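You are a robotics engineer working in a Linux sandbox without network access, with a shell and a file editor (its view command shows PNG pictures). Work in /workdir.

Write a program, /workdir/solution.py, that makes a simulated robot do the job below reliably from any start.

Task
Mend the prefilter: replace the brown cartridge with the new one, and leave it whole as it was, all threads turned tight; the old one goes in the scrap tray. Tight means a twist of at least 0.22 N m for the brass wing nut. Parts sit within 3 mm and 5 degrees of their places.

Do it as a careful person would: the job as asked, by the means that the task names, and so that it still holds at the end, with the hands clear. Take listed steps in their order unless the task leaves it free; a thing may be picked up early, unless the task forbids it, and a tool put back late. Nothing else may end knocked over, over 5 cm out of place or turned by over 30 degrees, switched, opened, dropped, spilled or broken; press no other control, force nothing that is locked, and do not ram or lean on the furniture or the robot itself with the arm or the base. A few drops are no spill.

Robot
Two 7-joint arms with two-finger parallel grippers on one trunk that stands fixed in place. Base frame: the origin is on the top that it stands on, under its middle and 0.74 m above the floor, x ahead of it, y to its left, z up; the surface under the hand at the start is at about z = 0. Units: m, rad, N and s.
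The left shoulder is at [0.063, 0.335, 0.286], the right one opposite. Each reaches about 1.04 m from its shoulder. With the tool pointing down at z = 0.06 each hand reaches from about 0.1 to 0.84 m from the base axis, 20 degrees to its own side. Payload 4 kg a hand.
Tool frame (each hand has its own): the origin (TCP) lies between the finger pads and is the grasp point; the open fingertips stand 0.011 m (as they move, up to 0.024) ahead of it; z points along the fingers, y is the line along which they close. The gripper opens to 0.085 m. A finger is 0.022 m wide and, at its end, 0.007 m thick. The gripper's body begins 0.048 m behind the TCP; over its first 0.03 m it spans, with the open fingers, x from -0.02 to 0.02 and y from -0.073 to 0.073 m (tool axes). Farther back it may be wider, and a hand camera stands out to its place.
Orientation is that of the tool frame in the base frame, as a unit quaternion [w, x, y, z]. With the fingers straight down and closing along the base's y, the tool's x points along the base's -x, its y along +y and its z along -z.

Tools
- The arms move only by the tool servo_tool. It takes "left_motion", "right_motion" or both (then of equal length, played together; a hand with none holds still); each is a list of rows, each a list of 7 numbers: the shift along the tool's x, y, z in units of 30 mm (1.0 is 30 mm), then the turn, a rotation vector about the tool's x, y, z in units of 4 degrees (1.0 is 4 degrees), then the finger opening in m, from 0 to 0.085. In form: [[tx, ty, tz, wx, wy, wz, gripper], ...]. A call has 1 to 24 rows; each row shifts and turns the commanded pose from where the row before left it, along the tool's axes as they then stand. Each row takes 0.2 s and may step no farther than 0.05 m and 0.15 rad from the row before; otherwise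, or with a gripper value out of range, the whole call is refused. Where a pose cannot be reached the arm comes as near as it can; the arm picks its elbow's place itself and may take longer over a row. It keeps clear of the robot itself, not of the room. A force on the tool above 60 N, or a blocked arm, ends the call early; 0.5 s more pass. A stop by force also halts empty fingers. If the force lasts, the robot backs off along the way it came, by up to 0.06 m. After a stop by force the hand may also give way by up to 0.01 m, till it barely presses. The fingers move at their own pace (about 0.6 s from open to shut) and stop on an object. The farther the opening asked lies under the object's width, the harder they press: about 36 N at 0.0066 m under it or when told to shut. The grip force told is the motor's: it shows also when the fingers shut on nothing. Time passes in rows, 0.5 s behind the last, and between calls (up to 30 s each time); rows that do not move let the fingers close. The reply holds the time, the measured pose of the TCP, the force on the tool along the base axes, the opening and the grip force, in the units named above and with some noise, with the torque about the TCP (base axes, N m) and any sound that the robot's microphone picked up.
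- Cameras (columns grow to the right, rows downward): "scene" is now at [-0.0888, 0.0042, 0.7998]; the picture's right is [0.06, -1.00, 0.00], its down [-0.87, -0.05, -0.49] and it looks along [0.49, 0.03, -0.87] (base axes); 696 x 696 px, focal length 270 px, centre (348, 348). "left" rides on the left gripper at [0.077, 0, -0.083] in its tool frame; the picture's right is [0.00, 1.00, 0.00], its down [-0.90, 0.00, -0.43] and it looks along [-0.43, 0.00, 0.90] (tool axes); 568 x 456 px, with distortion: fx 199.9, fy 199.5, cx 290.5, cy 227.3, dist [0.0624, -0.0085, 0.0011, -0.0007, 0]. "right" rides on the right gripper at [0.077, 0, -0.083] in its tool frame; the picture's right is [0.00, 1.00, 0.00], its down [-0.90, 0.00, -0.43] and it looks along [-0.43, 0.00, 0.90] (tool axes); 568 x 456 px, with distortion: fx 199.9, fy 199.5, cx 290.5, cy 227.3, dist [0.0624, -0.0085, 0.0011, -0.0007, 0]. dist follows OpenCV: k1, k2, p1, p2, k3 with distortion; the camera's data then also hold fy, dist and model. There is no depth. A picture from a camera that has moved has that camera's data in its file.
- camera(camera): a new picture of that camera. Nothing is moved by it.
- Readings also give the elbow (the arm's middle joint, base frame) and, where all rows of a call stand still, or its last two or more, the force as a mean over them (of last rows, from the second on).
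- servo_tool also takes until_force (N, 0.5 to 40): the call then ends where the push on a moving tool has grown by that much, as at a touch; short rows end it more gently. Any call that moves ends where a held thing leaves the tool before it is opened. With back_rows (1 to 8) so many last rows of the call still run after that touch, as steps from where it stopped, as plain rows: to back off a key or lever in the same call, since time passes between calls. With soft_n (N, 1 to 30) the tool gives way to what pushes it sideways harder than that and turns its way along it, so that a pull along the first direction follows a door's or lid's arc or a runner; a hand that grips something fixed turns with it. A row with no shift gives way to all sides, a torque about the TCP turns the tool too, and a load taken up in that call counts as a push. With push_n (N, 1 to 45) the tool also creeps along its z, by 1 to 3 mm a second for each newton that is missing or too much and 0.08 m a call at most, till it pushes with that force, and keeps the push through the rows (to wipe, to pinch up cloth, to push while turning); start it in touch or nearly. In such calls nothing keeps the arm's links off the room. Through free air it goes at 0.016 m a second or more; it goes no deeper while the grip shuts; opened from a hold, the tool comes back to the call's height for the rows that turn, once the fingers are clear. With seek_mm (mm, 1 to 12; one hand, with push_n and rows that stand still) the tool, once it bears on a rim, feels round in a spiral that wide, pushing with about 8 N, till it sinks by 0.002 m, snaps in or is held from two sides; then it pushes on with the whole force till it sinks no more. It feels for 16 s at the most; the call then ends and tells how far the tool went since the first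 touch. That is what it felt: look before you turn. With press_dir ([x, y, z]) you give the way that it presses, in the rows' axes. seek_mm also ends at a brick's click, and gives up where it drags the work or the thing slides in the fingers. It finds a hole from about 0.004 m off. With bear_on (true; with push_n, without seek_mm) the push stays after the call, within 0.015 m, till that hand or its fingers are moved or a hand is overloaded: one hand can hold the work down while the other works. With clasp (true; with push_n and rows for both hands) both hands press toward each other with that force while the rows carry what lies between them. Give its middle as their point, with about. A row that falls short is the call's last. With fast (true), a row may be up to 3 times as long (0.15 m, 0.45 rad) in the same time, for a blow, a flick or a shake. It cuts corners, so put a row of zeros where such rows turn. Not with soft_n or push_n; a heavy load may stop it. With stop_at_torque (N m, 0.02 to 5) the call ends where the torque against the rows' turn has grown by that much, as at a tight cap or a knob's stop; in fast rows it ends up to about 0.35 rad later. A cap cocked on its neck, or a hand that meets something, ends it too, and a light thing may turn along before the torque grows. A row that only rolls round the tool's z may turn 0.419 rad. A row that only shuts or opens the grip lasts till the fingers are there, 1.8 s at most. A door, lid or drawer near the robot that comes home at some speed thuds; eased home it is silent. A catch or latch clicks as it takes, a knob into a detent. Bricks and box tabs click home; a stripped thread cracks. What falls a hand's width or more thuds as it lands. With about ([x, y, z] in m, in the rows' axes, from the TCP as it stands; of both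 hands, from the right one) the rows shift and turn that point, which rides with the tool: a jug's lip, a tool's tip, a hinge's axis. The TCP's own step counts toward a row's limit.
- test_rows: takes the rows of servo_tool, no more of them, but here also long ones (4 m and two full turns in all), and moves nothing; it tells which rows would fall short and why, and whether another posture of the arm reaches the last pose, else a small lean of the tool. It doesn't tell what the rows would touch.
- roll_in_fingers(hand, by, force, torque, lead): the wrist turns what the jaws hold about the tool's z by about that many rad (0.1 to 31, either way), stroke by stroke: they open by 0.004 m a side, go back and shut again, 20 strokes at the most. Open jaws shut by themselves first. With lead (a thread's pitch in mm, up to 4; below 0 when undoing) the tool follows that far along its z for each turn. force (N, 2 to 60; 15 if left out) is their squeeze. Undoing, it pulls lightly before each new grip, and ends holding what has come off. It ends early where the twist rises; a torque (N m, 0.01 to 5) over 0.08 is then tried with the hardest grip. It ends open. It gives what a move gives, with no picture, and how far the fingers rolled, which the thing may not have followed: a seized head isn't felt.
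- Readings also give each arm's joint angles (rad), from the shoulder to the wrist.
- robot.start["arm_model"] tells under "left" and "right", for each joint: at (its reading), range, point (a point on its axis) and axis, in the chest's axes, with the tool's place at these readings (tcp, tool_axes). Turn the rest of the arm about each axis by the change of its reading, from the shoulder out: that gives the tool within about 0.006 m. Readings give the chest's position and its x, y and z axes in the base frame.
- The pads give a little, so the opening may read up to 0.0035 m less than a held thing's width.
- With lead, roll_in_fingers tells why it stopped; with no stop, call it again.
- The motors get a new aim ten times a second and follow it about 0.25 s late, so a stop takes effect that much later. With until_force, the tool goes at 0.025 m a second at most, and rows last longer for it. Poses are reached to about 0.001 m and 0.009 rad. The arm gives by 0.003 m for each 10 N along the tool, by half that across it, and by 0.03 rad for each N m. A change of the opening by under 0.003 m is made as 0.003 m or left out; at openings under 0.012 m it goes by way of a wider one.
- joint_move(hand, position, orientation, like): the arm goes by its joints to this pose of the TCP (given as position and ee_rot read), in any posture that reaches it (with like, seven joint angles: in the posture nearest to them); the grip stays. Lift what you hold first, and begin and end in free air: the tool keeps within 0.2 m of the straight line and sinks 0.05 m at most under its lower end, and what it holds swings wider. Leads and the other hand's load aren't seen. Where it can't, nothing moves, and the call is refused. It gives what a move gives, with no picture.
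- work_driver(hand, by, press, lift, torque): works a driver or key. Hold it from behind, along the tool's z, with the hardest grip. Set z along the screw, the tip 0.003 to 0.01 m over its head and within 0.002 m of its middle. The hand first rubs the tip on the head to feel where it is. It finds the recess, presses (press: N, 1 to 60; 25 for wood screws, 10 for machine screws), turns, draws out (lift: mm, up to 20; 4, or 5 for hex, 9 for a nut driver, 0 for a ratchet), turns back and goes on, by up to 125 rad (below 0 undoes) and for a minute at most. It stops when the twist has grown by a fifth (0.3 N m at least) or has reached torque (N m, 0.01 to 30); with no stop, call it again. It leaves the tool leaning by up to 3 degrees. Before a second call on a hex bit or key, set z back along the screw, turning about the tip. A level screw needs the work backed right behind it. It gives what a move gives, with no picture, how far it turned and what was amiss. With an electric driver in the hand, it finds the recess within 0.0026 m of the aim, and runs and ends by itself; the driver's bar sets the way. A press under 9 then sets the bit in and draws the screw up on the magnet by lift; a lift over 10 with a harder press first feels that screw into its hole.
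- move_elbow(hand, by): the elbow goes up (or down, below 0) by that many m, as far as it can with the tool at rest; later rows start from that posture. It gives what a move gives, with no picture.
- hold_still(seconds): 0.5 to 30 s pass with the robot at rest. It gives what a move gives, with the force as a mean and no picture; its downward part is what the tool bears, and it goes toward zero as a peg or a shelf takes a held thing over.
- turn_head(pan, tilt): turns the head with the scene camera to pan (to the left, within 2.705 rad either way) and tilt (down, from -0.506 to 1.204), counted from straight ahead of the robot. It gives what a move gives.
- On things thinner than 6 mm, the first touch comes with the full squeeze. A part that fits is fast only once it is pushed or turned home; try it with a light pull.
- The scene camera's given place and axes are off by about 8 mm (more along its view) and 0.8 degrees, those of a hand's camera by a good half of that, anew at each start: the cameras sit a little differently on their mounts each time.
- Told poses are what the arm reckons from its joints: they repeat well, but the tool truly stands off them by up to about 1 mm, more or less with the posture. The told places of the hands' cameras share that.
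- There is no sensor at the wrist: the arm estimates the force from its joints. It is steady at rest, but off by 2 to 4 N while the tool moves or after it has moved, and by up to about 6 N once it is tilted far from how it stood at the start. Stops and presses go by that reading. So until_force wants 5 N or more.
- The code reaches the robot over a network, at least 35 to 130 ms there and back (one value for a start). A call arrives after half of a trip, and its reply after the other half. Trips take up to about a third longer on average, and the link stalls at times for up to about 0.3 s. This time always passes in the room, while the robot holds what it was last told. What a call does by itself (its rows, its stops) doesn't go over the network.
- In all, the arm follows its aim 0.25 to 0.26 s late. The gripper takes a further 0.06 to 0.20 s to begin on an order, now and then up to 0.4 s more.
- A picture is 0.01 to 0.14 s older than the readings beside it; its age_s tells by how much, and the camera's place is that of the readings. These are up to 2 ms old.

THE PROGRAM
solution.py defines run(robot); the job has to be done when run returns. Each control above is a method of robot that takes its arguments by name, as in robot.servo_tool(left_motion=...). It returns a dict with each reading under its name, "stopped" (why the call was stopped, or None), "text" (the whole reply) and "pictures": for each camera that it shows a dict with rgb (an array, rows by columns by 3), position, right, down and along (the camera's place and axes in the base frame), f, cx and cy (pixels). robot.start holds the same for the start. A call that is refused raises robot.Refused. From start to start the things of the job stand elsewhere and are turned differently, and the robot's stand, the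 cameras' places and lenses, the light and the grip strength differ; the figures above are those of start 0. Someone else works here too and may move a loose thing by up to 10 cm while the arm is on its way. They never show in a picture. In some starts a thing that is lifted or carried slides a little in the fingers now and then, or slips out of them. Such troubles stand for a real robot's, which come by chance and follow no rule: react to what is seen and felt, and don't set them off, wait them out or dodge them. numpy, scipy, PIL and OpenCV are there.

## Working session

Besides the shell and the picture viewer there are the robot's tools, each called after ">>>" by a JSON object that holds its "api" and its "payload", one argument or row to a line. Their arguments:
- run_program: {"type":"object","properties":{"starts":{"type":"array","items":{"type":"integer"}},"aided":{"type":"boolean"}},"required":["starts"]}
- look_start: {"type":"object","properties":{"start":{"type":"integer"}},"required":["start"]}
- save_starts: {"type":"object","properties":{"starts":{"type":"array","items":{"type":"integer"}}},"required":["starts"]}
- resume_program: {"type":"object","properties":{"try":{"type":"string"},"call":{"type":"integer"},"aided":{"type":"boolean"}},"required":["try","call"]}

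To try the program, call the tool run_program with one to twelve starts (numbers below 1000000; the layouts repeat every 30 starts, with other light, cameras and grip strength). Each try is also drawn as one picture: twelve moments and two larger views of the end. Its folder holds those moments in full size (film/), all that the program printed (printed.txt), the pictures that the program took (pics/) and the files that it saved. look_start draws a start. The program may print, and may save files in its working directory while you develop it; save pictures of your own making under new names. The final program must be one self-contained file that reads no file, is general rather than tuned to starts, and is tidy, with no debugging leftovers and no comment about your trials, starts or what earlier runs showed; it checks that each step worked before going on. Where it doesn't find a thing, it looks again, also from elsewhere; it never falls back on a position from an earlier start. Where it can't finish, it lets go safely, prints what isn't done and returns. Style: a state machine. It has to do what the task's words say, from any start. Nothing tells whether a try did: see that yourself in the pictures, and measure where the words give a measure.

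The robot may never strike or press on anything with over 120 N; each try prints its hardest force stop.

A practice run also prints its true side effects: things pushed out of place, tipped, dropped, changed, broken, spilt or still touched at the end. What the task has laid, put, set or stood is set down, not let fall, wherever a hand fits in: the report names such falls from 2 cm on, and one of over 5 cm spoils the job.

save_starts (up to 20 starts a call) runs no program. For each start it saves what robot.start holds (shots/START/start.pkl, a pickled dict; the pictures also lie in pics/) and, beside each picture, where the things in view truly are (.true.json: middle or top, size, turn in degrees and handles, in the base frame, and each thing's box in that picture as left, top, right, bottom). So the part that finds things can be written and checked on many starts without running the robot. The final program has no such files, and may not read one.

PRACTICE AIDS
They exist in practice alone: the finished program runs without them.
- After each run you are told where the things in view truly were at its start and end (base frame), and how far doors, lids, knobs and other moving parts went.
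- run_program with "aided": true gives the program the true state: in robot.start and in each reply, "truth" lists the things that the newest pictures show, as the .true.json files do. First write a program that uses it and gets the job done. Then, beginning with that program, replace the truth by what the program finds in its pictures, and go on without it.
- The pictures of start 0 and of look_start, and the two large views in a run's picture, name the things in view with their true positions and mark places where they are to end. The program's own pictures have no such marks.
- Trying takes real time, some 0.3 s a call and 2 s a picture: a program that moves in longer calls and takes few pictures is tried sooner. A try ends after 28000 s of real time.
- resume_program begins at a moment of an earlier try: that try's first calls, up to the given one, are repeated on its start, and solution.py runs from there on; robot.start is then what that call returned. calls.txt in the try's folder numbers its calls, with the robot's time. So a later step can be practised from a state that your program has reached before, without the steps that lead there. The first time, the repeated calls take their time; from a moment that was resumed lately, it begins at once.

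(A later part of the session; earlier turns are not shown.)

View /workdir/dev/m1.png

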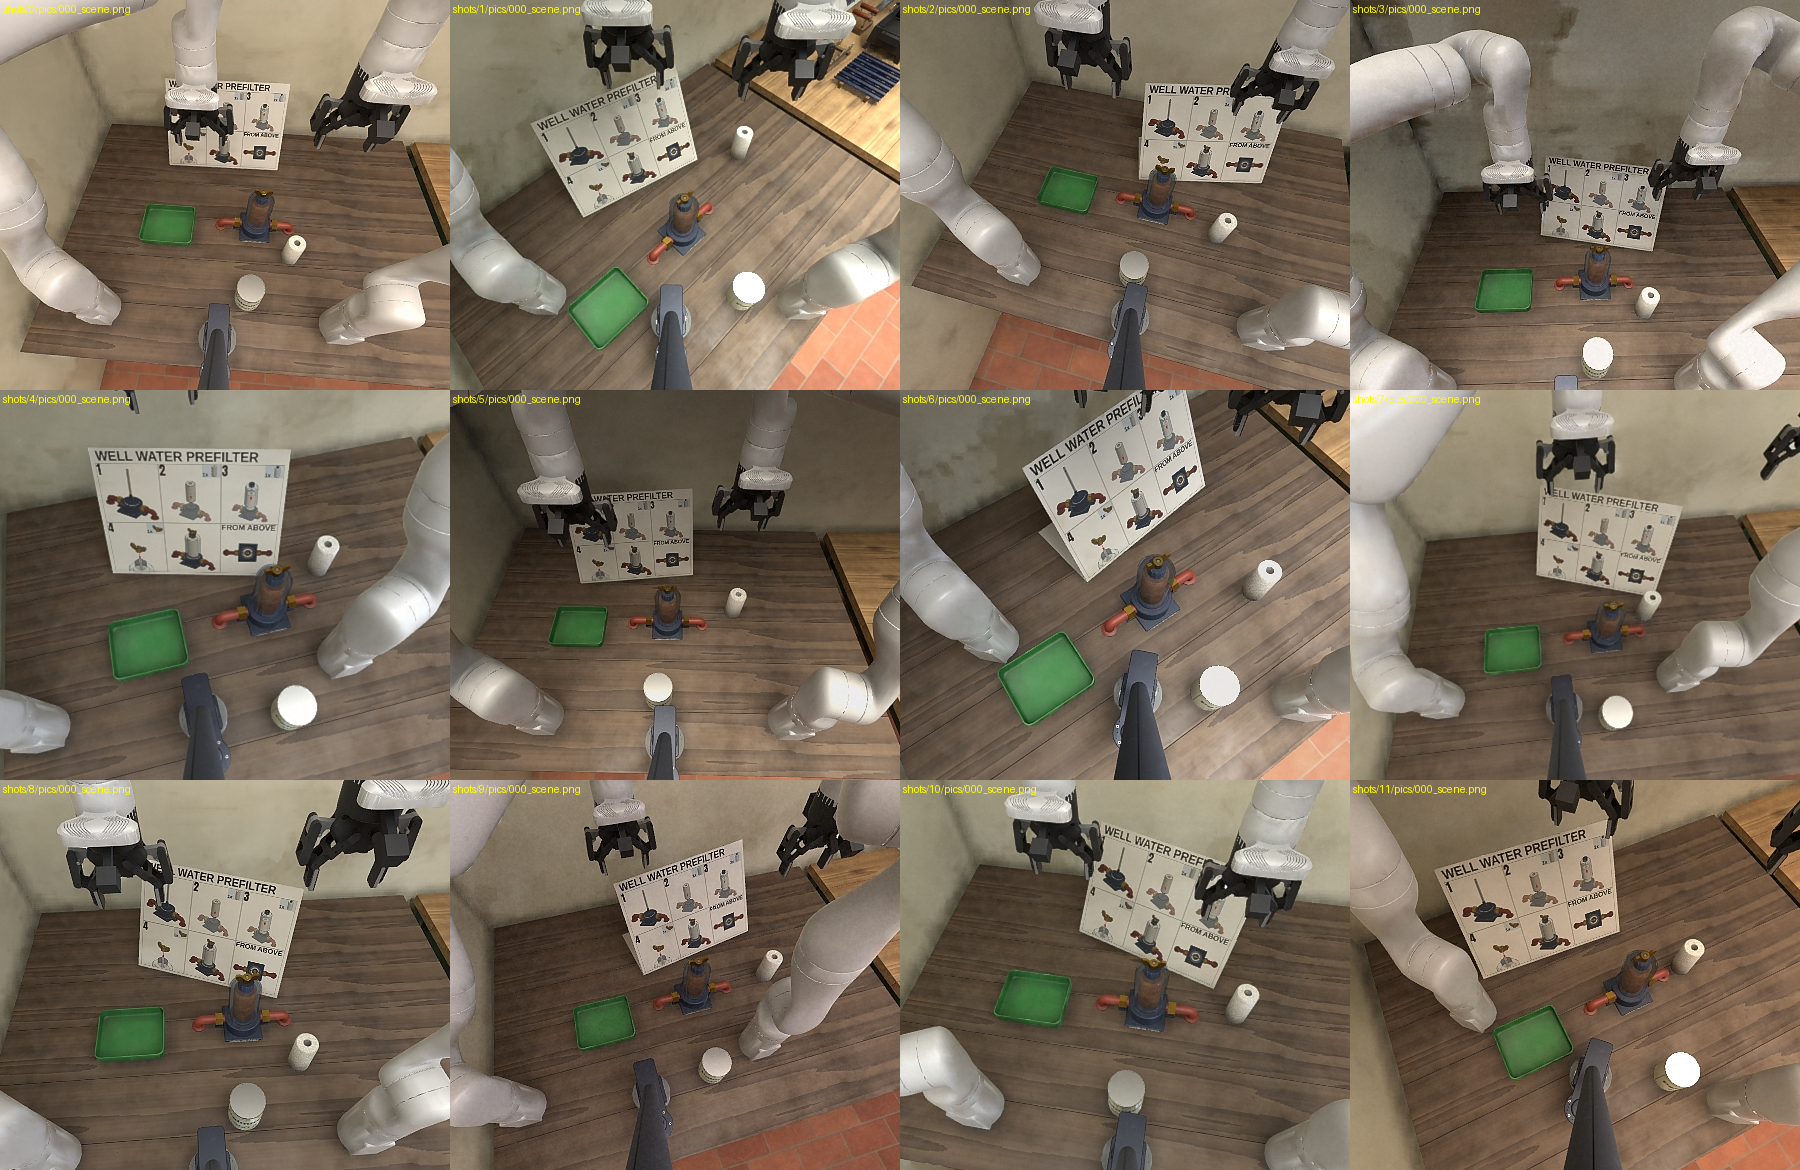

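```bash
cd /workdir; cat > dev/lib.py <<'E'
import numpy as np, cv2, math
from scipy.spatial.transform import Rotation as Rot

def quat_R(q): return Rot.from_quat([q[1],q[2],q[3],q[0]]).as_matrix()
def R_quat(R):
    x,y,z,w=Rot.from_matrix(R).as_quat(); return [w,x,y,z]
DOWN=np.diag([-1.,1.,-1.])
def Rz(a): return Rot.from_rotvec([0,0,a]).as_matrix()
def Ry(a): return Rot.from_rotvec([0,a,0]).as_matrix()
def down(yaw,pitch=0.): return Rz(yaw)@Ry(-pitch)@DOWN

class B:
    def __init__(s,robot):
        s.r=robot; s.last=robot.start; s.grip={h:min(0.085,robot.start[h+'_opening']) for h in('left','right')}
    def pose(s,h): return np.array(s.last[h+'_position']),quat_R(s.last[h+'_ee_rot'])
    def rows(s,p0,R0,p1,R1,g,step=0.04,turn=0.14):
        rv=Rot.from_matrix(R0.T@R1).as_rotvec()
        n=max(1,math.ceil(np.linalg.norm(p1-p0)/step),math.ceil(np.linalg.norm(rv)/turn))
        out=[];R=R0;dR=Rot.from_rotvec(rv/n).as_matrix()
        for i in range(n):
            out.append([*(R.T@(p1-p0)/n/0.03),*(rv/n/math.radians(4)),g]); R=R@dR
        return [[float(v) for v in r] for r in out]
    def servo(s,h,rows,**k):
        for i in range(0,len(rows),24):
            s.last=s.r.servo_tool(**{h+'_motion':rows[i:i+24]},**k)
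            if s.last['stopped']: print('STOP',s.last['stopped']); break
        return s.last
    def move(s,h,p,R=None,g=None,step=0.04,**k):
        p0,R0=s.pose(h)
        if R is None: R=R0
        if g is not None: s.grip[h]=g
        r=s.servo(h,s.rows(p0,R0,np.array(p,float),R,s.grip[h],step),**k)
        p1,R1=s.pose(h)
        print('move',h,np.round(p,4),'err mm',np.round((p1-p)*1e3,1),'rot',np.round(Rot.from_matrix(R1@R.T).as_rotvec(),3),'F',r[h+'_ft_force'],'T',r[h+'_wrist_torque'],'open',r[h+'_opening'],r[h+'_grasp_force'],'q',r[h+'_joint angles'],'pics',list(r.get('pictures',{})))
        return r
    def setgrip(s,h,g):
        s.grip[h]=g
        r=s.servo(h,[[0,0,0,0,0,0,g]])
        print('grip',g,'open',r[h+'_opening'],r[h+'_grasp_force'],'F',r[h+'_ft_force'],'T',r[h+'_wrist_torque'],r[h+'_position'])
        return r
    def cam(s,c): return s.r.camera(camera=c)['pictures'][c]
def truth(rep,name):
    for t in rep['truth']:
        if t['name']==name: return t
E
cat > dev/e1.py <<'E'
def run(robot):
    b=B(robot)
    print(robot.start['truth'])
    c=np.array(truth(robot.start,'brass wing nut')['centre'])
    r=b.move('left',[0.35,0.3,0.4],down(0)); print(r['text']); print(r.keys())
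    h='right'
    # leaflet
    b.move(h,[0.50,0.02,0.33],down(0,0.5)); b.cam(h)
    b.move(h,[0.55,0.02,0.28],down(0,0.5)); b.cam(h)
    b.move(h,[0.55,-0.08,0.28],down(0,0.5)); b.cam(h)
    b.move(h,[0.55,0.12,0.28],down(0,0.5)); b.cam(h)
    b.move(h,[c[0],c[1],0.33],down(0)); b.cam(h)
    b.move(h,[c[0],c[1],0.25],down(0)); b.cam(h)
    b.move(h,[c[0]+0.07,c[1],0.25],down(0)); b.cam(h)
    b.move(h,[c[0]-0.08,c[1],0.30],down(0,0.3))
    b.move(h,[c[0]-0.08,c[1],0.20],down(0,0.6)); b.cam(h)
    b.move(h,[c[0]-0.08,c[1],0.35],down(0,0.0))
    b.cam('scene')
E
cat dev/lib.py dev/e1.py > solution.py
```

```text
(no output)
```

>>> {"api": "run_program", "payload": {
  "starts": [0],
  "aided": true
}}

```text
start 0: the program ran to its end; ended at 20 s after 20 calls; force stops 0; side effects: none; picture: runs/003_start0/film.png
truly, at the start (base frame, m): cartridge middle [0.259, -0.21, 0.055], turned 42.0 degrees; clear filter dome middle [0.36, -0.1, 0.119], turned -90.0 degrees; brass wing nut middle [0.36, -0.1, 0.204], turned -90.0 degrees; brown cartridge middle [0.36, -0.1, 0.108], turned -90.0 degrees; scrap top [0.34, 0.19, 0.004], turned -90.0 degrees; scrap tray middle [0.34, 0.19, 0.015], turned -90.0 degrees; food tin middle [0.12, -0.08, 0.053], turned -97.0 degrees; leaflet middle [0.712, 0.025, 0.133], turned -89.0 degrees
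truly, at the end (base frame, m): cartridge middle [0.259, -0.21, 0.055], turned 42.0 degrees; clear filter dome middle [0.36, -0.1, 0.119], turned -90.0 degrees; brass wing nut middle [0.36, -0.1, 0.204], turned -90.0 degrees; brown cartridge middle [0.36, -0.1, 0.108], turned -90.0 degrees; scrap top [0.34, 0.19, 0.004], turned -90.0 degrees; food tin middle [0.12, -0.08, 0.053], turned -97.0 degrees; scrap tray middle [0.34, 0.19, 0.015], turned -90.0 degrees
-0.0001, 1.0, 0.0], [0.0, 0.0, 1.0]]
head pan, tilt: [0.059, 1.054]
dict_keys(['stopped', 'text', 'time_s', 'left_position', 'left_ee_rot', 'left_ft_force', 'left_wrist_torque', 'left_opening', 'left_grasp_force', 'left_joint angles', 'left_elbow', 'right_position', 'right_ee_rot', 'right_ft_force', 'right_wrist_torque', 'right_opening', 'right_grasp_force', 'right_joint angles', 'right_elbow', "left joints allow a turn about the tool's z of", 'chest position', 'chest axes', 'head pan, tilt', 'truth', 'pictures'])
move right [0.5  0.02 0.33] err mm [-0.1  0.3  0.5] rot [ 0.     0.001 -0.002] F [1.7, -1.8, -1.3] T [0.4, 0.06, -0.07] open 0.0853 0.0 q [1.445, 0.45, 0.885, 1.471, -0.044, 0.97, 2.475] pics []
move right [0.55 0.02 0.28] err mm [ 0.1 -0.2 -0.9] rot [ 0.     0.003 -0.002] F [0.1, -1.1, 0.1] T [-0.02, -0.09, 0.06] open 0.0853 0.0 q [1.274, 0.557, 0.792, 1.463, -0.126, 0.853, 2.557] pics []
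move right [ 0.55 -0.08  0.28] err mm [ 0.2 -0.9  0.8] rot [ 0.002 -0.001 -0.001] F [0.7, 0.1, -1.0] T [-0.04, -0.15, 0.09] open 0.0853 0.0 q [1.204, 0.398, 0.815, 1.691, -0.089, 0.719, 2.7] pics []
move right [0.55 0.12 0.28] err mm [-1.6  1.3 -1.2] rot [-0.006 -0.001  0.   ] F [-0.2, -1.5, -2.3] T [0.34, -0.38, 0.03] open 0.0853 0.0 q [1.297, 0.742, 0.789, 1.141, -0.185, 1.044, 2.449] pics []
move right [ 0.36 -0.1   0.33] err mm [ 1.1 -1.4  0.2] rot [0.002 0.002 0.004] F [0.4, 0.4, -0.1] T [0.06, -0.07, 0.0] open 0.0853 0.0 q [1.274, 0.19, 0.773, 1.621, -0.138, 1.386, 2.66] pics []
move right [ 0.36 -0.1   0.25] err mm [ 0.7 -0.6 -0.2] rot [0.    0.004 0.002] F [0.8, 0.6, -0.3] T [-0.12, 0.01, 0.06] open 0.0853 0.1 q [1.251, 0.267, 0.768, 1.81, -0.204, 1.147, 2.726] pics []
move right [ 0.43 -0.1   0.25] err mm [ 0.4  0.1 -0.5] rot [ 0.    -0.006  0.002] F [-0.7, -1.5, -1.2] T [0.05, -0.14, 0.07] open 0.0853 0.0 q [1.087, 0.408, 0.763, 1.639, -0.295, 1.21, 2.883] pics []
move right [ 0.28 -0.1   0.3 ] err mm [-0.4  0.6  1. ] rot [-0.    -0.001  0.002] F [1.8, 0.0, -1.3] T [0.08, 0.31, -0.04] open 0.0853 0.2 q [1.646, -0.105, 0.534, 2.012, 0.36, 1.108, 1.888] pics []
move right [ 0.28 -0.1   0.2 ] err mm [-0.1  0.6 -0.3] rot [ 0.001  0.001 -0.004] F [1.3, -2.0, -1.5] T [0.27, -0.08, 0.05] open 0.0853 0.0 q [1.693, 0.098, 0.353, 2.391, 0.897, 0.73, 1.084] pics []
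move right [ 0.28 -0.1   0.35] err mm [-0.3 -0.2  0.2] rot [0.002 0.004 0.006] F [-0.3, 0.6, -2.2] T [-0.13, -0.15, -0.08] open 0.0853 0.1 q [1.422, 0.002, 0.628, 1.719, -0.003, 1.422, 2.354] pics []
```

```bash
cd /workdir; ls -R runs/003_start0 | head -70; head -c 4000 runs/003_start0/printed.txt; cat runs/003_start0/calls.txt
```

```text
runs/003_start0:
calls.txt
film
film.png
pics
printed.txt
solution.py

runs/003_start0/film:
00_0s.png
01_0s.png
02_6s.png
03_6s.png
04_11s.png
05_11s.png
06_17s.png
07_17s.png
08_20s.png
09_20s.png
10_20s.png
11_20s.png

runs/003_start0/pics:
000_left.json
000_left.png
000_right.json
000_right.png
000_scene.json
000_scene.png
003_right.json
003_right.png
006_right.json
006_right.png
008_right.json
008_right.png
010_right.json
010_right.png
013_right.json
013_right.png
015_right.json
015_right.png
017_right.json
017_right.png
021_right.json
021_right.png
023_scene.json
023_scene.png
[{'name': 'cartridge', 'centre': [0.259, -0.21, 0.055], 'size': [0.053, 0.05, 0.11], 'yaw': 42.0, 'tilt': 0, 'foot_top_z': [0.0, 0.11]}, {'name': 'clear filter dome', 'centre': [0.36, -0.1, 0.119], 'size': [0.077, 0.077, 0.147], 'yaw': -90.0, 'tilt': 0, 'foot_top_z': [0.045, 0.192]}, {'name': 'brass wing nut', 'centre': [0.36, -0.1, 0.204], 'size': [0.052, 0.019, 0.023], 'yaw': -90.0, 'tilt': 0, 'foot_top_z': [0.192, 0.215]}, {'name': 'brown cartridge', 'centre': [0.36, -0.1, 0.108], 'size': [0.053, 0.05, 0.11], 'yaw': -90.0, 'tilt': 0, 'foot_top_z': [0.053, 0.163]}, {'name': 'scrap', 'top': [0.34, 0.19, 0.004], 'size': [0.164, 0.134], 'yaw': -90.0}, {'name': 'scrap tray', 'centre': [0.34, 0.19, 0.015], 'size': [0.17, 0.14, 0.03], 'yaw': -90.0, 'tilt': 0, 'foot_top_z': [0.0, 0.03]}, {'name': 'food tin', 'centre': [0.12, -0.08, 0.053], 'size': [0.074, 0.07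, 0.106], 'yaw': -97.0, 'tilt': 0, 'foot_top_z': [0.0, 0.106]}, {'name': 'leaflet', 'centre': [0.712, 0.025, 0.133], 'size': [0.42, 0.193, 0.265], 'yaw': -89.0, 'tilt': 0, 'foot_top_z': [0.0, 0.265]}]
move left [0.35 0.3  0.4 ] err mm [-0.8 -0.2  0.2] rot [-0.002  0.    -0.002] F [0.2, -1.2, -1.7] T [0.12, 0.17, 0.07] open 0.0853 0.0 q [0.12, -0.056, 0.021, 1.614, -0.002, 1.583, 3.044] pics []
time_s: 1.9
left_position: [0.3492, 0.2998, 0.4002]
left_ee_rot: [0.0, 0.001, 1.0, -0.001]
left_ft_force: [0.2, -1.2, -1.7]
left_wrist_torque: [0.12, 0.17, 0.07]
left_opening: 0.0853
left_grasp_force: 0.0
left_joint angles: [0.12, -0.056, 0.021, 1.614, -0.002, 1.583, 3.044]
left_elbow: [0.0371, 0.3381, 0.706]
right_position: [0.3099, -0.2133, 0.4428]
right_ee_rot: [0.0, 0.001, 1.0, 0.0]
right_ft_force: [0.0, 0.1, 0.0]
right_wrist_torque: [-0.01, -0.01, 0.0]
right_opening: 0.0853
right_grasp_force: 0.0
right_joint angles: [1.511, -0.182, 0.867, 1.524, 0.14, 1.735, 2.512]
right_elbow: [0.0629, -0.401, 0.701]
left joints allow a turn about the tool's z of: [0.0, -6.109]
chest position: [-0.0001, -0.0, 0.286]
chest axes: [[1.0, 0.0001, 0.0], [-0.0001, 1.0, 0.0], [0.0, 0.0, 1.0]]
head pan, tilt: [0.059, 1.054]
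dict_keys(['stopped', 'text', 'time_s', 'left_position', 'left_ee_rot', 'left_ft_force', 'left_wrist_torque', 'left_opening', 'left_grasp_force', 'left_joint angles', 'left_elbow', 'right_position', 'right_ee_rot', 'right_ft_force', 'right_wrist_torque', 'right_opening', 'right_grasp_force', 'right_joint angles', 'right_elbow', "left joints allow a turn about the tool's z of", 'chest position', 'chest axes', 'head pan, tilt', 'truth', 'pictures'])
move right [0.5  0.02 0.33] err mm [-0.1  0.3  0.5] rot [ 0.     0.001 -0.002] F [1.7, -1.8, -1.3] T [0.4, 0.06, -0.07] open 0.0853 0.0 q [1.445, 0.45, 0.885, 1.471, -0.044, 0.97, 2.475] pics []
move right [0.55 0.02 0.28] err mm [ 0.1 -0.2 -0.9] rot [ 0.     0.003 -0.002] F [0.1, -1.1, 0.1] T [-0.02, -0.09, 0.06] open 0.0853 0.0 q [1.274, 0.557, 0.792, 1.463, -0.126, 0.853, 2.557] pics []
move right [ 0.55 -0.08  0.28] err mm [ 0.2 -0.9  0.8] rot [ 0.002 -0.001 -0.001] F [0.7, 0.1, -1.0] T [-0.04, -0.15, 0.09] open 0.0853 0.0 q [1.204, 0.398, 0.815, 1.691, -0.089, 0.719, 2.7] pics []
move right [0.55 0.12 0.28] err mm [-1.6  1.3 -1.2] rot [-0.006 -0.001  0.   ] F [-0.2, -1.5, -2.3] T [0.34, -0.38, 0.03] open 0.0853 0.0 q [1.297, 0.742, 0.789, 1.141, -0.185, 1.044, 2.449] pics []
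move right [ 0.36 -0.1   0.33] err mm [ 1.1 -1.4  0.2] rot [0.002 0.002 0.004] F [0.4, 0.4, -0.1] T [0.06, -0.07, 0.0] open 0.0853 0.0 q [1.274, 0.19, 0.773, 1.621, -0.138, 1.386, 2.66] pics []
move right [ 0.36 -0.1   0.25] err mm [ 0.7 -0.6 -0.2] rot [0.    0.004 0.002] F [0.8, 0.6, -0.3] T [-0.12, 0.01, 0.06] open 0.0853 0.1 q [1.251, 0.267, 0.768, 1.81, -0.204, 1.147, 2.726] pics []
move right [ 0.43 -0.1   0.25] err mm [ 0.4  0.1 -0.5] rot [ 0.    -0.006  0.002] F [-0.7, -1.5, -1.2] T [0.05, -0.14, 0.07] open 0.0853 0.0 q [1.087, 0.408, 0.763, 1.639, -0.295, 1.21, 2.883] pics []
move right [ 0.28 -0.1   0.3 ] err mm [-0.4  0.6  1. ] rot [-0.    -0.001  0.002] F [1 1.9 s servo_tool
2 4.4 s servo_tool
3 4.5 s camera
4 5.5 s servo_tool
5 5.6 s camera
6 7.0 s servo_tool
7 7.0 s camera
8 8.9 s servo_tool
9 9.0 s camera
10 11.3 s servo_tool
11 11.4 s camera
12 12.6 s servo_tool
13 12.7 s camera
14 13.9 s servo_tool
15 14.0 s camera
16 15.8 s servo_tool
17 17.3 s servo_tool
18 17.4 s camera
19 19.7 s servo_tool
20 19.8 s camera
```

```bash
cd /workdir; python3 -c "
from PIL import Image
P='runs/003_start0/pics/'
ims=[Image.open(P+n+'_right.png').rotate(180) for n in ['003','006','008','010']]
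M=Image.new('RGB',(568*3,456*3))
for k,i in enumerate(ims): M.paste(i.resize((852,684),Image.LANCZOS),((k%2)*852,(k//2)*684))
M.save('dev/m1.png')
ims=[Image.open(P+n+'_right.png') for n in ['013','015','017','021']]
for k,i in enumerate(ims): M.paste(i.resize((852,684),Image.LANCZOS),((k%2)*852,(k//2)*684))
M.save('dev/m2.png')
"
```

```text
(no output)
```

View /workdir/dev/m1.png

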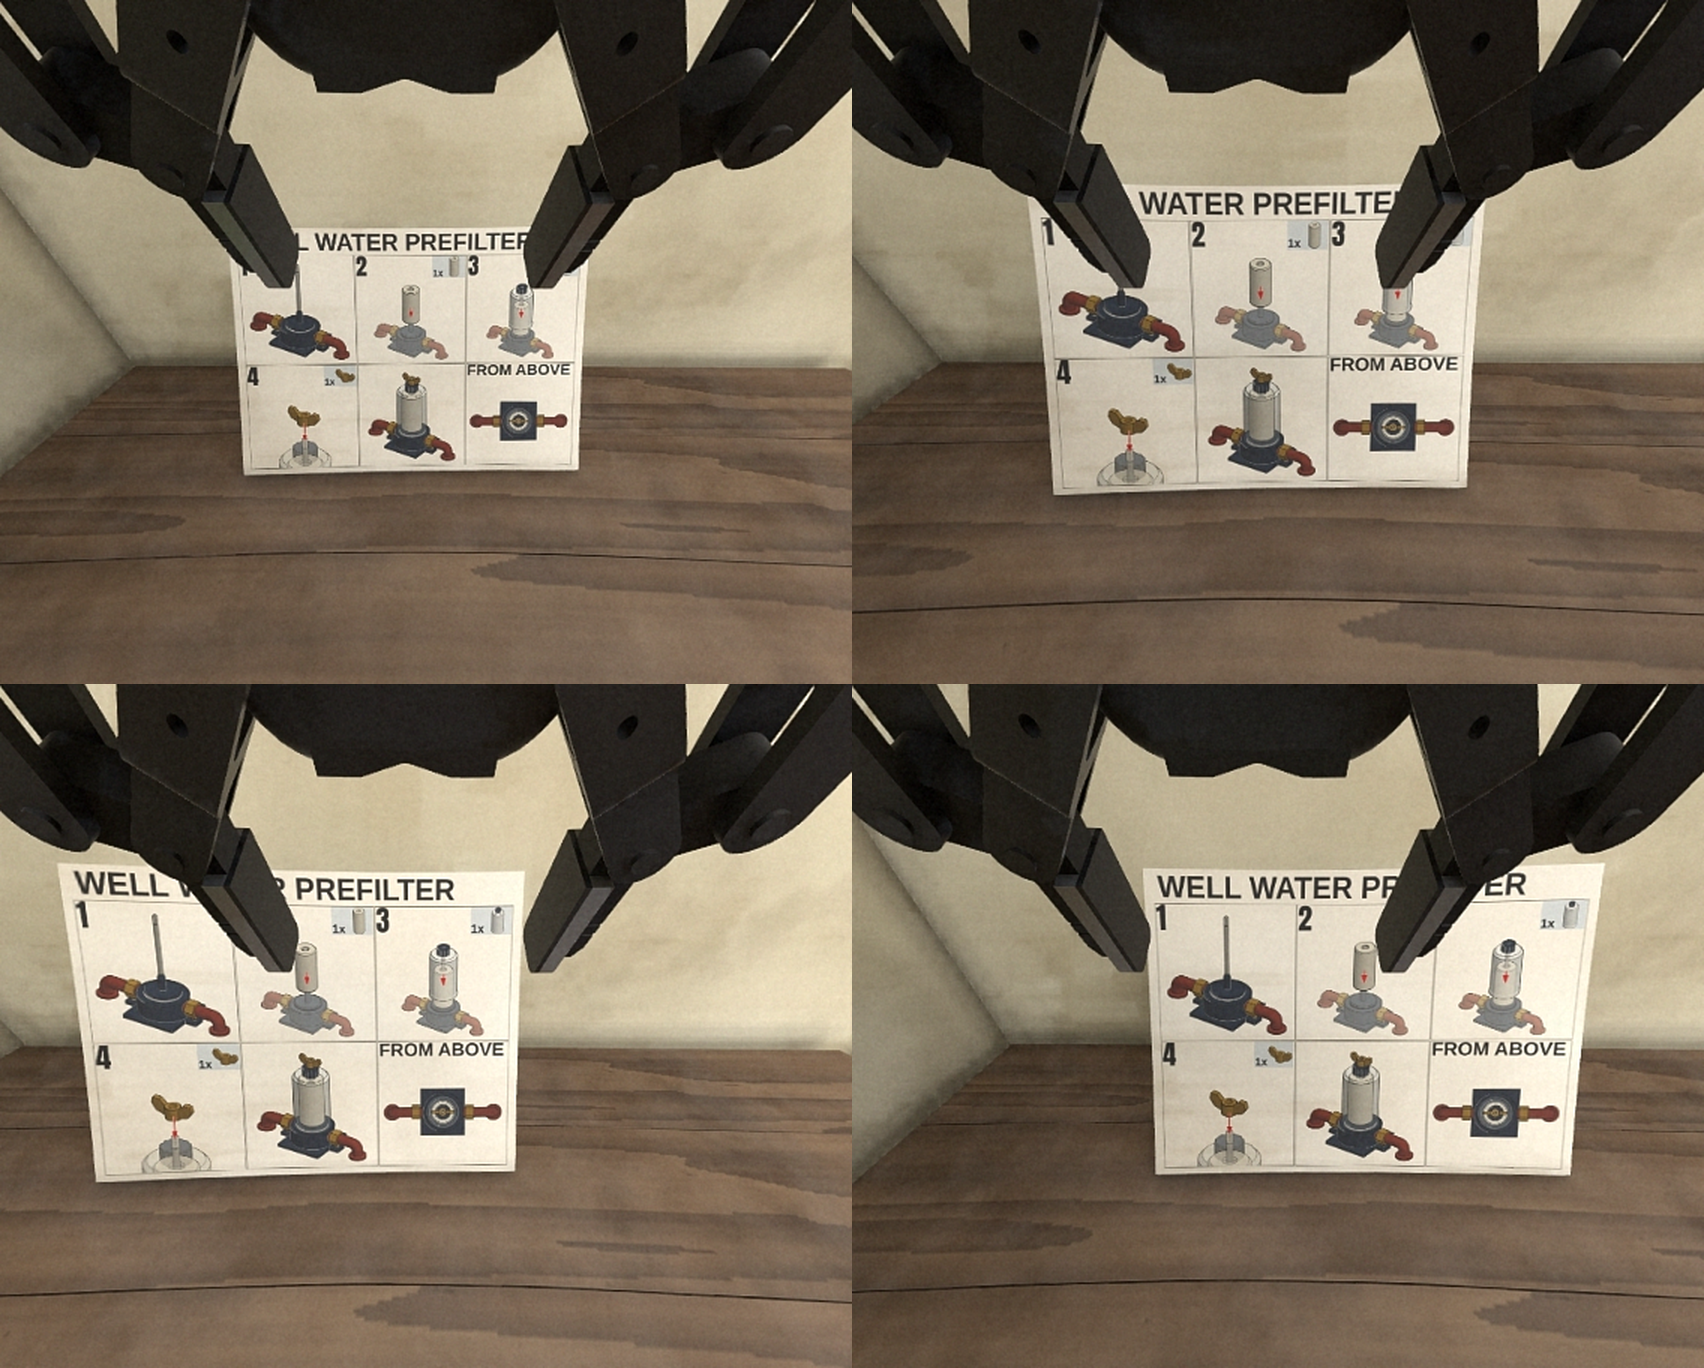

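View /workdir/dev/m2.png

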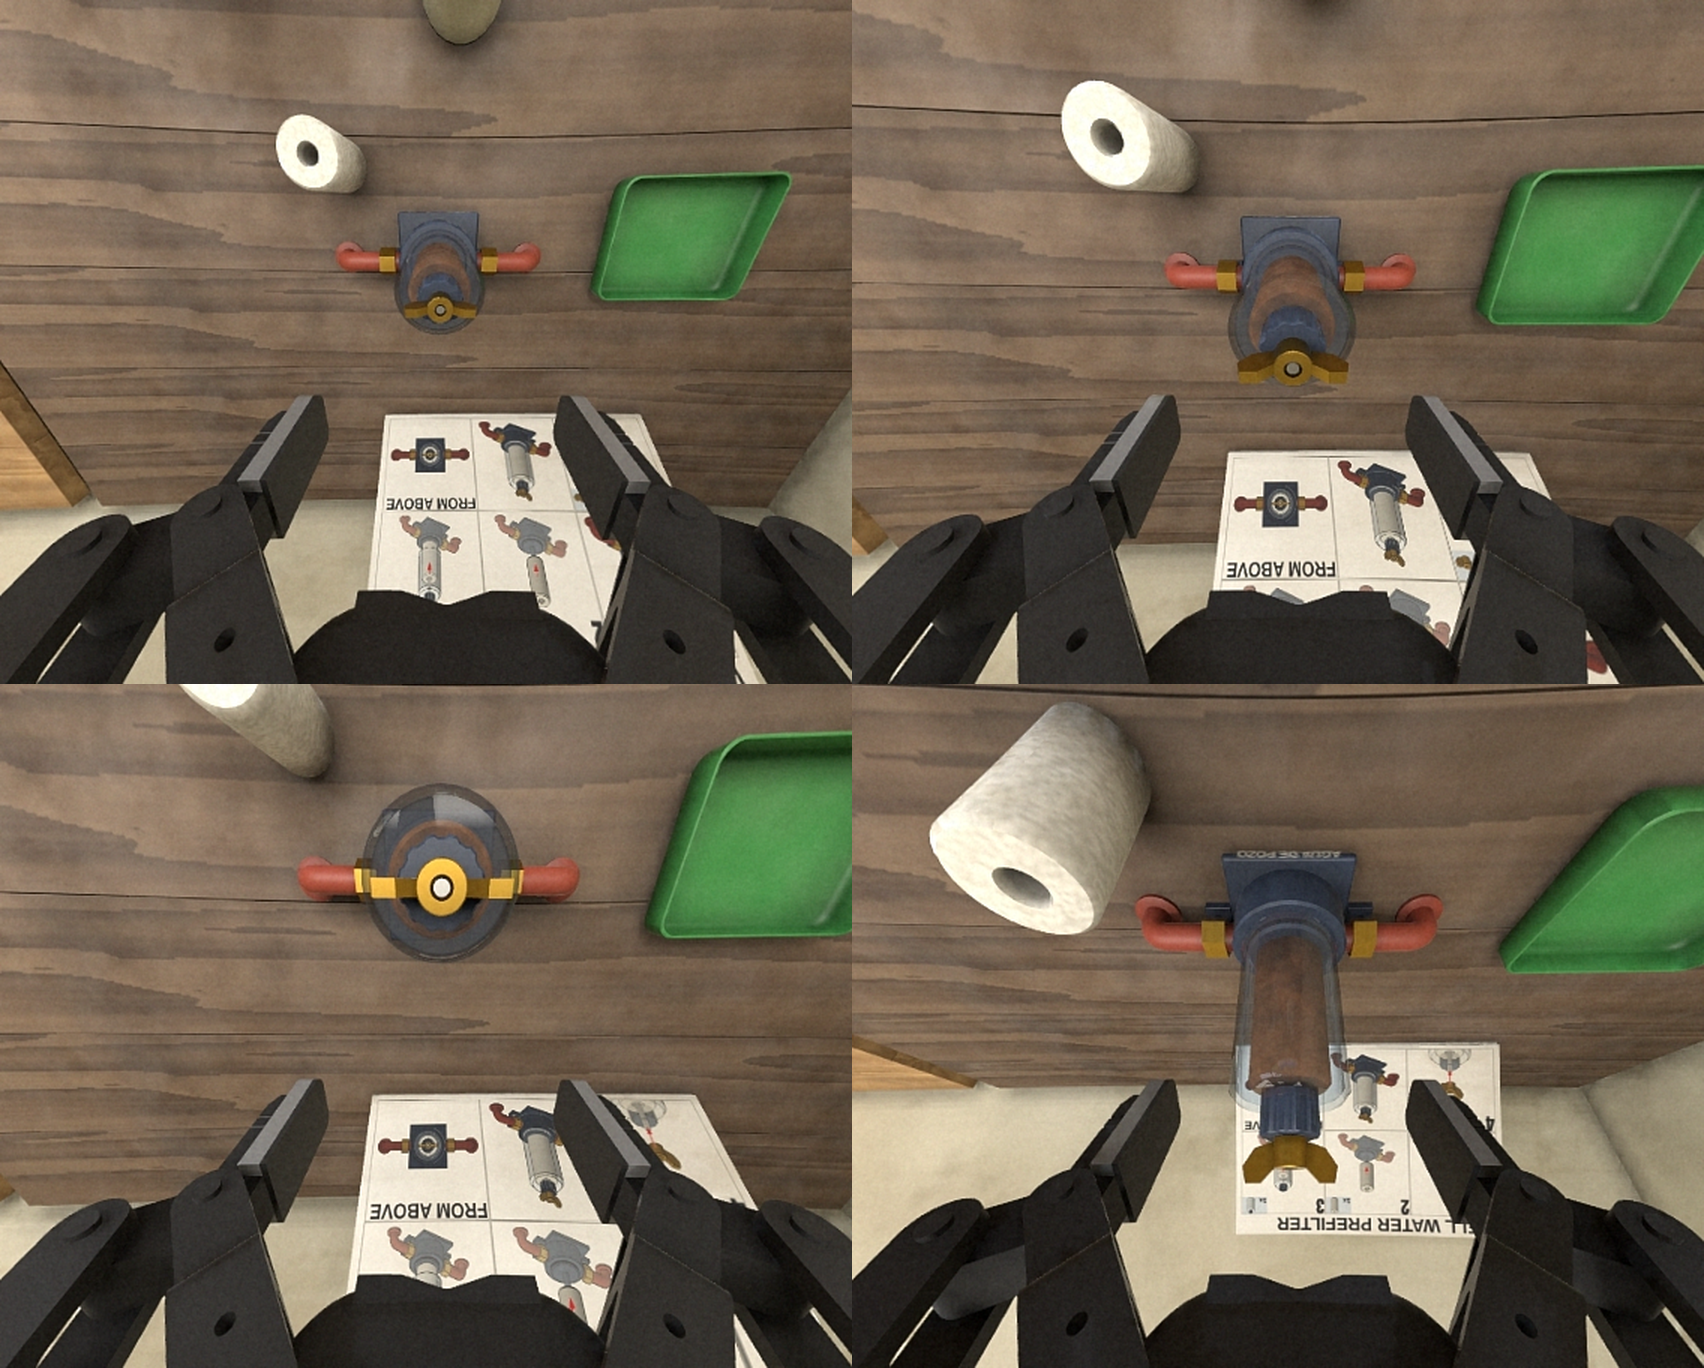

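```bash
cd /workdir; python3 -c "
from PIL import Image
P='runs/003_start0/pics/'
M=Image.new('RGB',(1800,1200))
a=Image.open(P+'008_right.png').rotate(180).crop((50,140,350,335)).resize((900,585),Image.BICUBIC); M.paste(a,(0,0))
a=Image.open(P+'021_right.png').rotate(180).crop((175,100,375,360)).resize((900,1170),Image.BICUBIC); M.paste(a,(900,0))
a=Image.open(P+'017_right.png').crop((195,60,395,195)).resize((900,607),Image.BICUBIC); M.paste(a,(0,590))
M.save('dev/m1.png')
"
```

```text
(no output)
```

View /workdir/dev/m1.png

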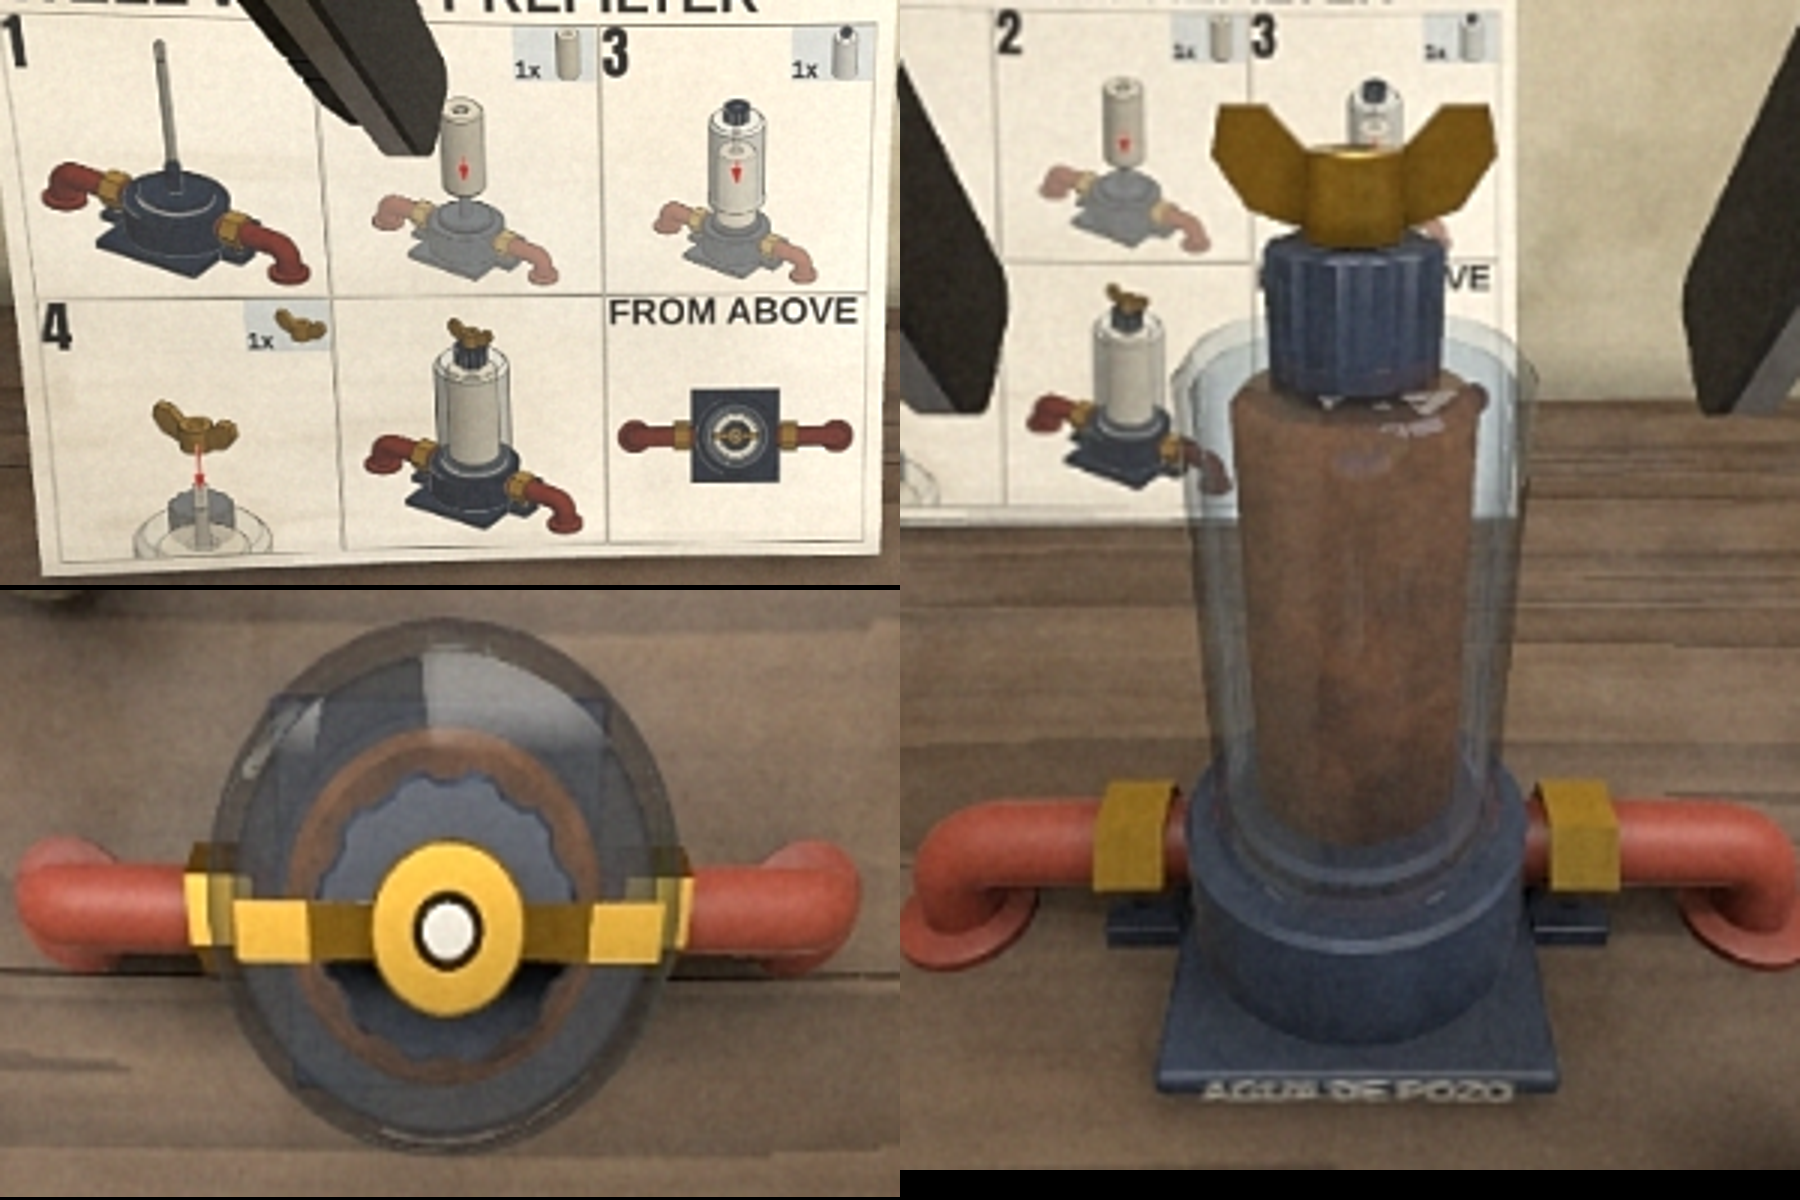

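```bash
cd /workdir; cat > dev/e2.py <<'E'
def tr(b,name):
    t=truth(b.last,name); return None if t is None else (t['centre'],t['yaw'],t['tilt'],t['foot_top_z'])
def roll(b,h,ang,dz,n,**k):
    rows=[[0,0,dz/n/0.03,0,0,ang/n/math.radians(4),b.grip[h]]]*n
    r=b.servo(h,rows,**k)
    print('roll',round(ang,2),'p',r[h+'_position'],'F',r[h+'_ft_force'],'T',r[h+'_wrist_torque'],'open',r[h+'_opening'],r[h+'_grasp_force'],'q7',r[h+'_joint angles'][6],tr(b,'brass wing nut'),r['text'].split('time_s')[0], [l for l in r['text'].split('\n') if 'sound' in l or 'hear' in l])
    return r
def run(robot):
    b=B(robot)
    c=np.array(truth(robot.start,'brass wing nut')['centre'])
    b.move('left',[0.35,0.3,0.4],down(0))
    h='right'
    b.move(h,[c[0],c[1],0.30],down(-math.pi/2)); b.cam(h)
    roll(b,h,math.pi,0,8)
    b.move(h,[c[0],c[1],0.218],down(-1.5*math.pi))
    b.move(h,[c[0],c[1],0.218],down(-1.5*math.pi)); b.cam(h)
    for k in range(4):
        b.setgrip(h,0.0); b.last=robot.camera(camera=h); print(tr(b,'brass wing nut'))
        for j in range(4):
            roll(b,h,-math.pi/4,0,4); b.last=robot.camera(camera=h); print(tr(b,'brass wing nut'))
        b.setgrip(h,0.075)
        roll(b,h,math.pi,0,8)
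        b.move(h,[c[0],c[1],0.218],down(-1.5*math.pi))
E
cat dev/lib.py dev/e2.py > solution.py
```

```text
(no output)
```

>>> {"api": "run_program", "payload": {
  "starts": [0],
  "aided": true
}}

```text
start 0: the program ran to its end; ended at 63 s after 59 calls; force stops 0; side effects: none; picture: runs/004_start0/film.png
truly, at the start (base frame, m): cartridge middle [0.259, -0.21, 0.055], turned 42.0 degrees; clear filter dome middle [0.36, -0.1, 0.119], turned -90.0 degrees; brass wing nut middle [0.36, -0.1, 0.204], turned -90.0 degrees; brown cartridge middle [0.36, -0.1, 0.108], turned -90.0 degrees; scrap top [0.34, 0.19, 0.004], turned -90.0 degrees; scrap tray middle [0.34, 0.19, 0.015], turned -90.0 degrees; food tin middle [0.12, -0.08, 0.053], turned -97.0 degrees; leaflet middle [0.712, 0.025, 0.133], turned -89.0 degrees
truly, at the end (base frame, m): cartridge middle [0.259, -0.21, 0.055], turned 42.0 degrees; clear filter dome middle [0.36, -0.1, 0.119], turned -90.0 degrees; brass wing nut middle [0.36, -0.1, 0.206], turned -90.0 degrees; brown cartridge middle [0.36, -0.1, 0.108], turned -90.0 degrees; scrap top [0.34, 0.19, 0.004], turned -90.0 degrees; food tin middle [0.12, -0.08, 0.053], turned -97.0 degrees; scrap tray middle [0.34, 0.19, 0.015], turned -90.0 degrees; leaflet middle [0.712, 0.025, 0.133], turned -89.0 degrees
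.193, 0.216])
roll -0.79 p [0.3597, -0.1002, 0.2183] F [-0.1, 0.3, 0.2] T [-0.15, 0.04, -0.05] open 0.0189 35.8 q7 0.131 ([0.36, -0.1, 0.205], 0.0, 0, [0.194, 0.217])  []
([0.36, -0.1, 0.205], 0.0, 0, [0.194, 0.217])
roll -0.79 p [0.3597, -0.1004, 0.2184] F [0.6, 0.6, -0.9] T [-0.13, 0.02, -0.09] open 0.0189 35.9 q7 0.733 ([0.36, -0.1, 0.205], 45.0, 0, [0.194, 0.217])  []
([0.36, -0.1, 0.205], 45.0, 0, [0.194, 0.217])
roll -0.79 p [0.3598, -0.1005, 0.2186] F [-0.1, -0.9, -0.4] T [0.17, 0.03, 0.03] open 0.0189 35.8 q7 1.372 ([0.36, -0.1, 0.205], 90.0, 0, [0.194, 0.217])  []
([0.36, -0.1, 0.205], 90.0, 0, [0.194, 0.217])
grip 0.075 open 0.0756 0.0 F [-0.1, -1.0, -0.7] T [0.19, 0.06, 0.04] [0.3598, -0.1006, 0.2183]
roll 3.14 p [0.36, -0.0996, 0.2179] F [-0.7, -2.0, 0.2] T [0.42, -0.26, 0.1] open 0.0756 0.1 q7 -1.138 ([0.36, -0.1, 0.205], 90.0, 0, [0.194, 0.217])  []
move right [ 0.36  -0.1    0.218] err mm [ 0.   0.2 -0.2] rot [0.003 0.003 0.001] F [-0.8, -2.0, 0.3] T [0.43, -0.29, 0.09] open 0.0756 0.1 q [1.567, 0.998, 1.88, 1.885, -0.934, 1.651, -1.136] pics []
grip 0.0 open 0.0189 35.7 F [-1.0, -1.6, 0.4] T [0.38, -0.4, 0.04] [0.3601, -0.1006, 0.2183]
([0.36, -0.1, 0.205], 90.0, 0, [0.194, 0.217])
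roll -0.79 p [0.3603, -0.1004, 0.2185] F [-0.2, 0.5, 0.8] T [-0.08, -0.25, 0.01] open 0.0189 35.9 q7 -0.476 ([0.36, -0.1, 0.206], 135.0, 0, [0.194, 0.217])  []
([0.36, -0.1, 0.206], 135.0, 0, [0.194, 0.217])
roll -0.79 p [0.3603, -0.1002, 0.2186] F [-0.2, 0.1, -0.7] T [-0.18, -0.17, -0.05] open 0.0189 35.5 q7 0.159 ([0.36, -0.1, 0.206], 180.0, 0, [0.194, 0.217])  []
([0.36, -0.1, 0.206], 180.0, 0, [0.194, 0.217])
roll -0.79 p [0.3602, -0.1, 0.2185] F [-0.8, -0.1, -1.5] T [0.13, -0.3, -0.03] open 0.0189 35.3 q7 0.766 ([0.36, -0.1, 0.206], -135.0, 0, [0.194, 0.217])  []
([0.36, -0.1, 0.206], -135.0, 0, [0.194, 0.217])
roll -0.79 p [0.3599, -0.1, 0.2186] F [-1.2, 0.8, 3.1] T [0.39, -0.14, -0.11] open 0.0189 35.9 q7 1.391 ([0.36, -0.1, 0.206], -90.0, 0, [0.195, 0.218])  []
([0.36, -0.1, 0.206], -90.0, 0, [0.195, 0.218])
grip 0.075 open 0.0753 0.1 F [-0.1, -2.2, -0.1] T [0.39, -0.06, 0.04] [0.36, -0.1003, 0.2185]
roll 3.14 p [0.3605, -0.1005, 0.2181] F [0.1, 0.4, -0.6] T [0.0, 0.0, -0.04] open 0.0753 0.1 q7 -1.131 ([0.36, -0.1, 0.206], -90.0, 0, [0.195, 0.218])  []
move right [ 0.36  -0.1    0.218] err mm [-0.3  0.5  0.3] rot [ 0.    -0.003 -0.   ] F [-0.4, -0.3, -0.7] T [0.16, -0.16, 0.01] open 0.0753 0.0 q [1.571, 1.018, 1.901, 1.885, -0.942, 1.667, -1.129] pics []
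```

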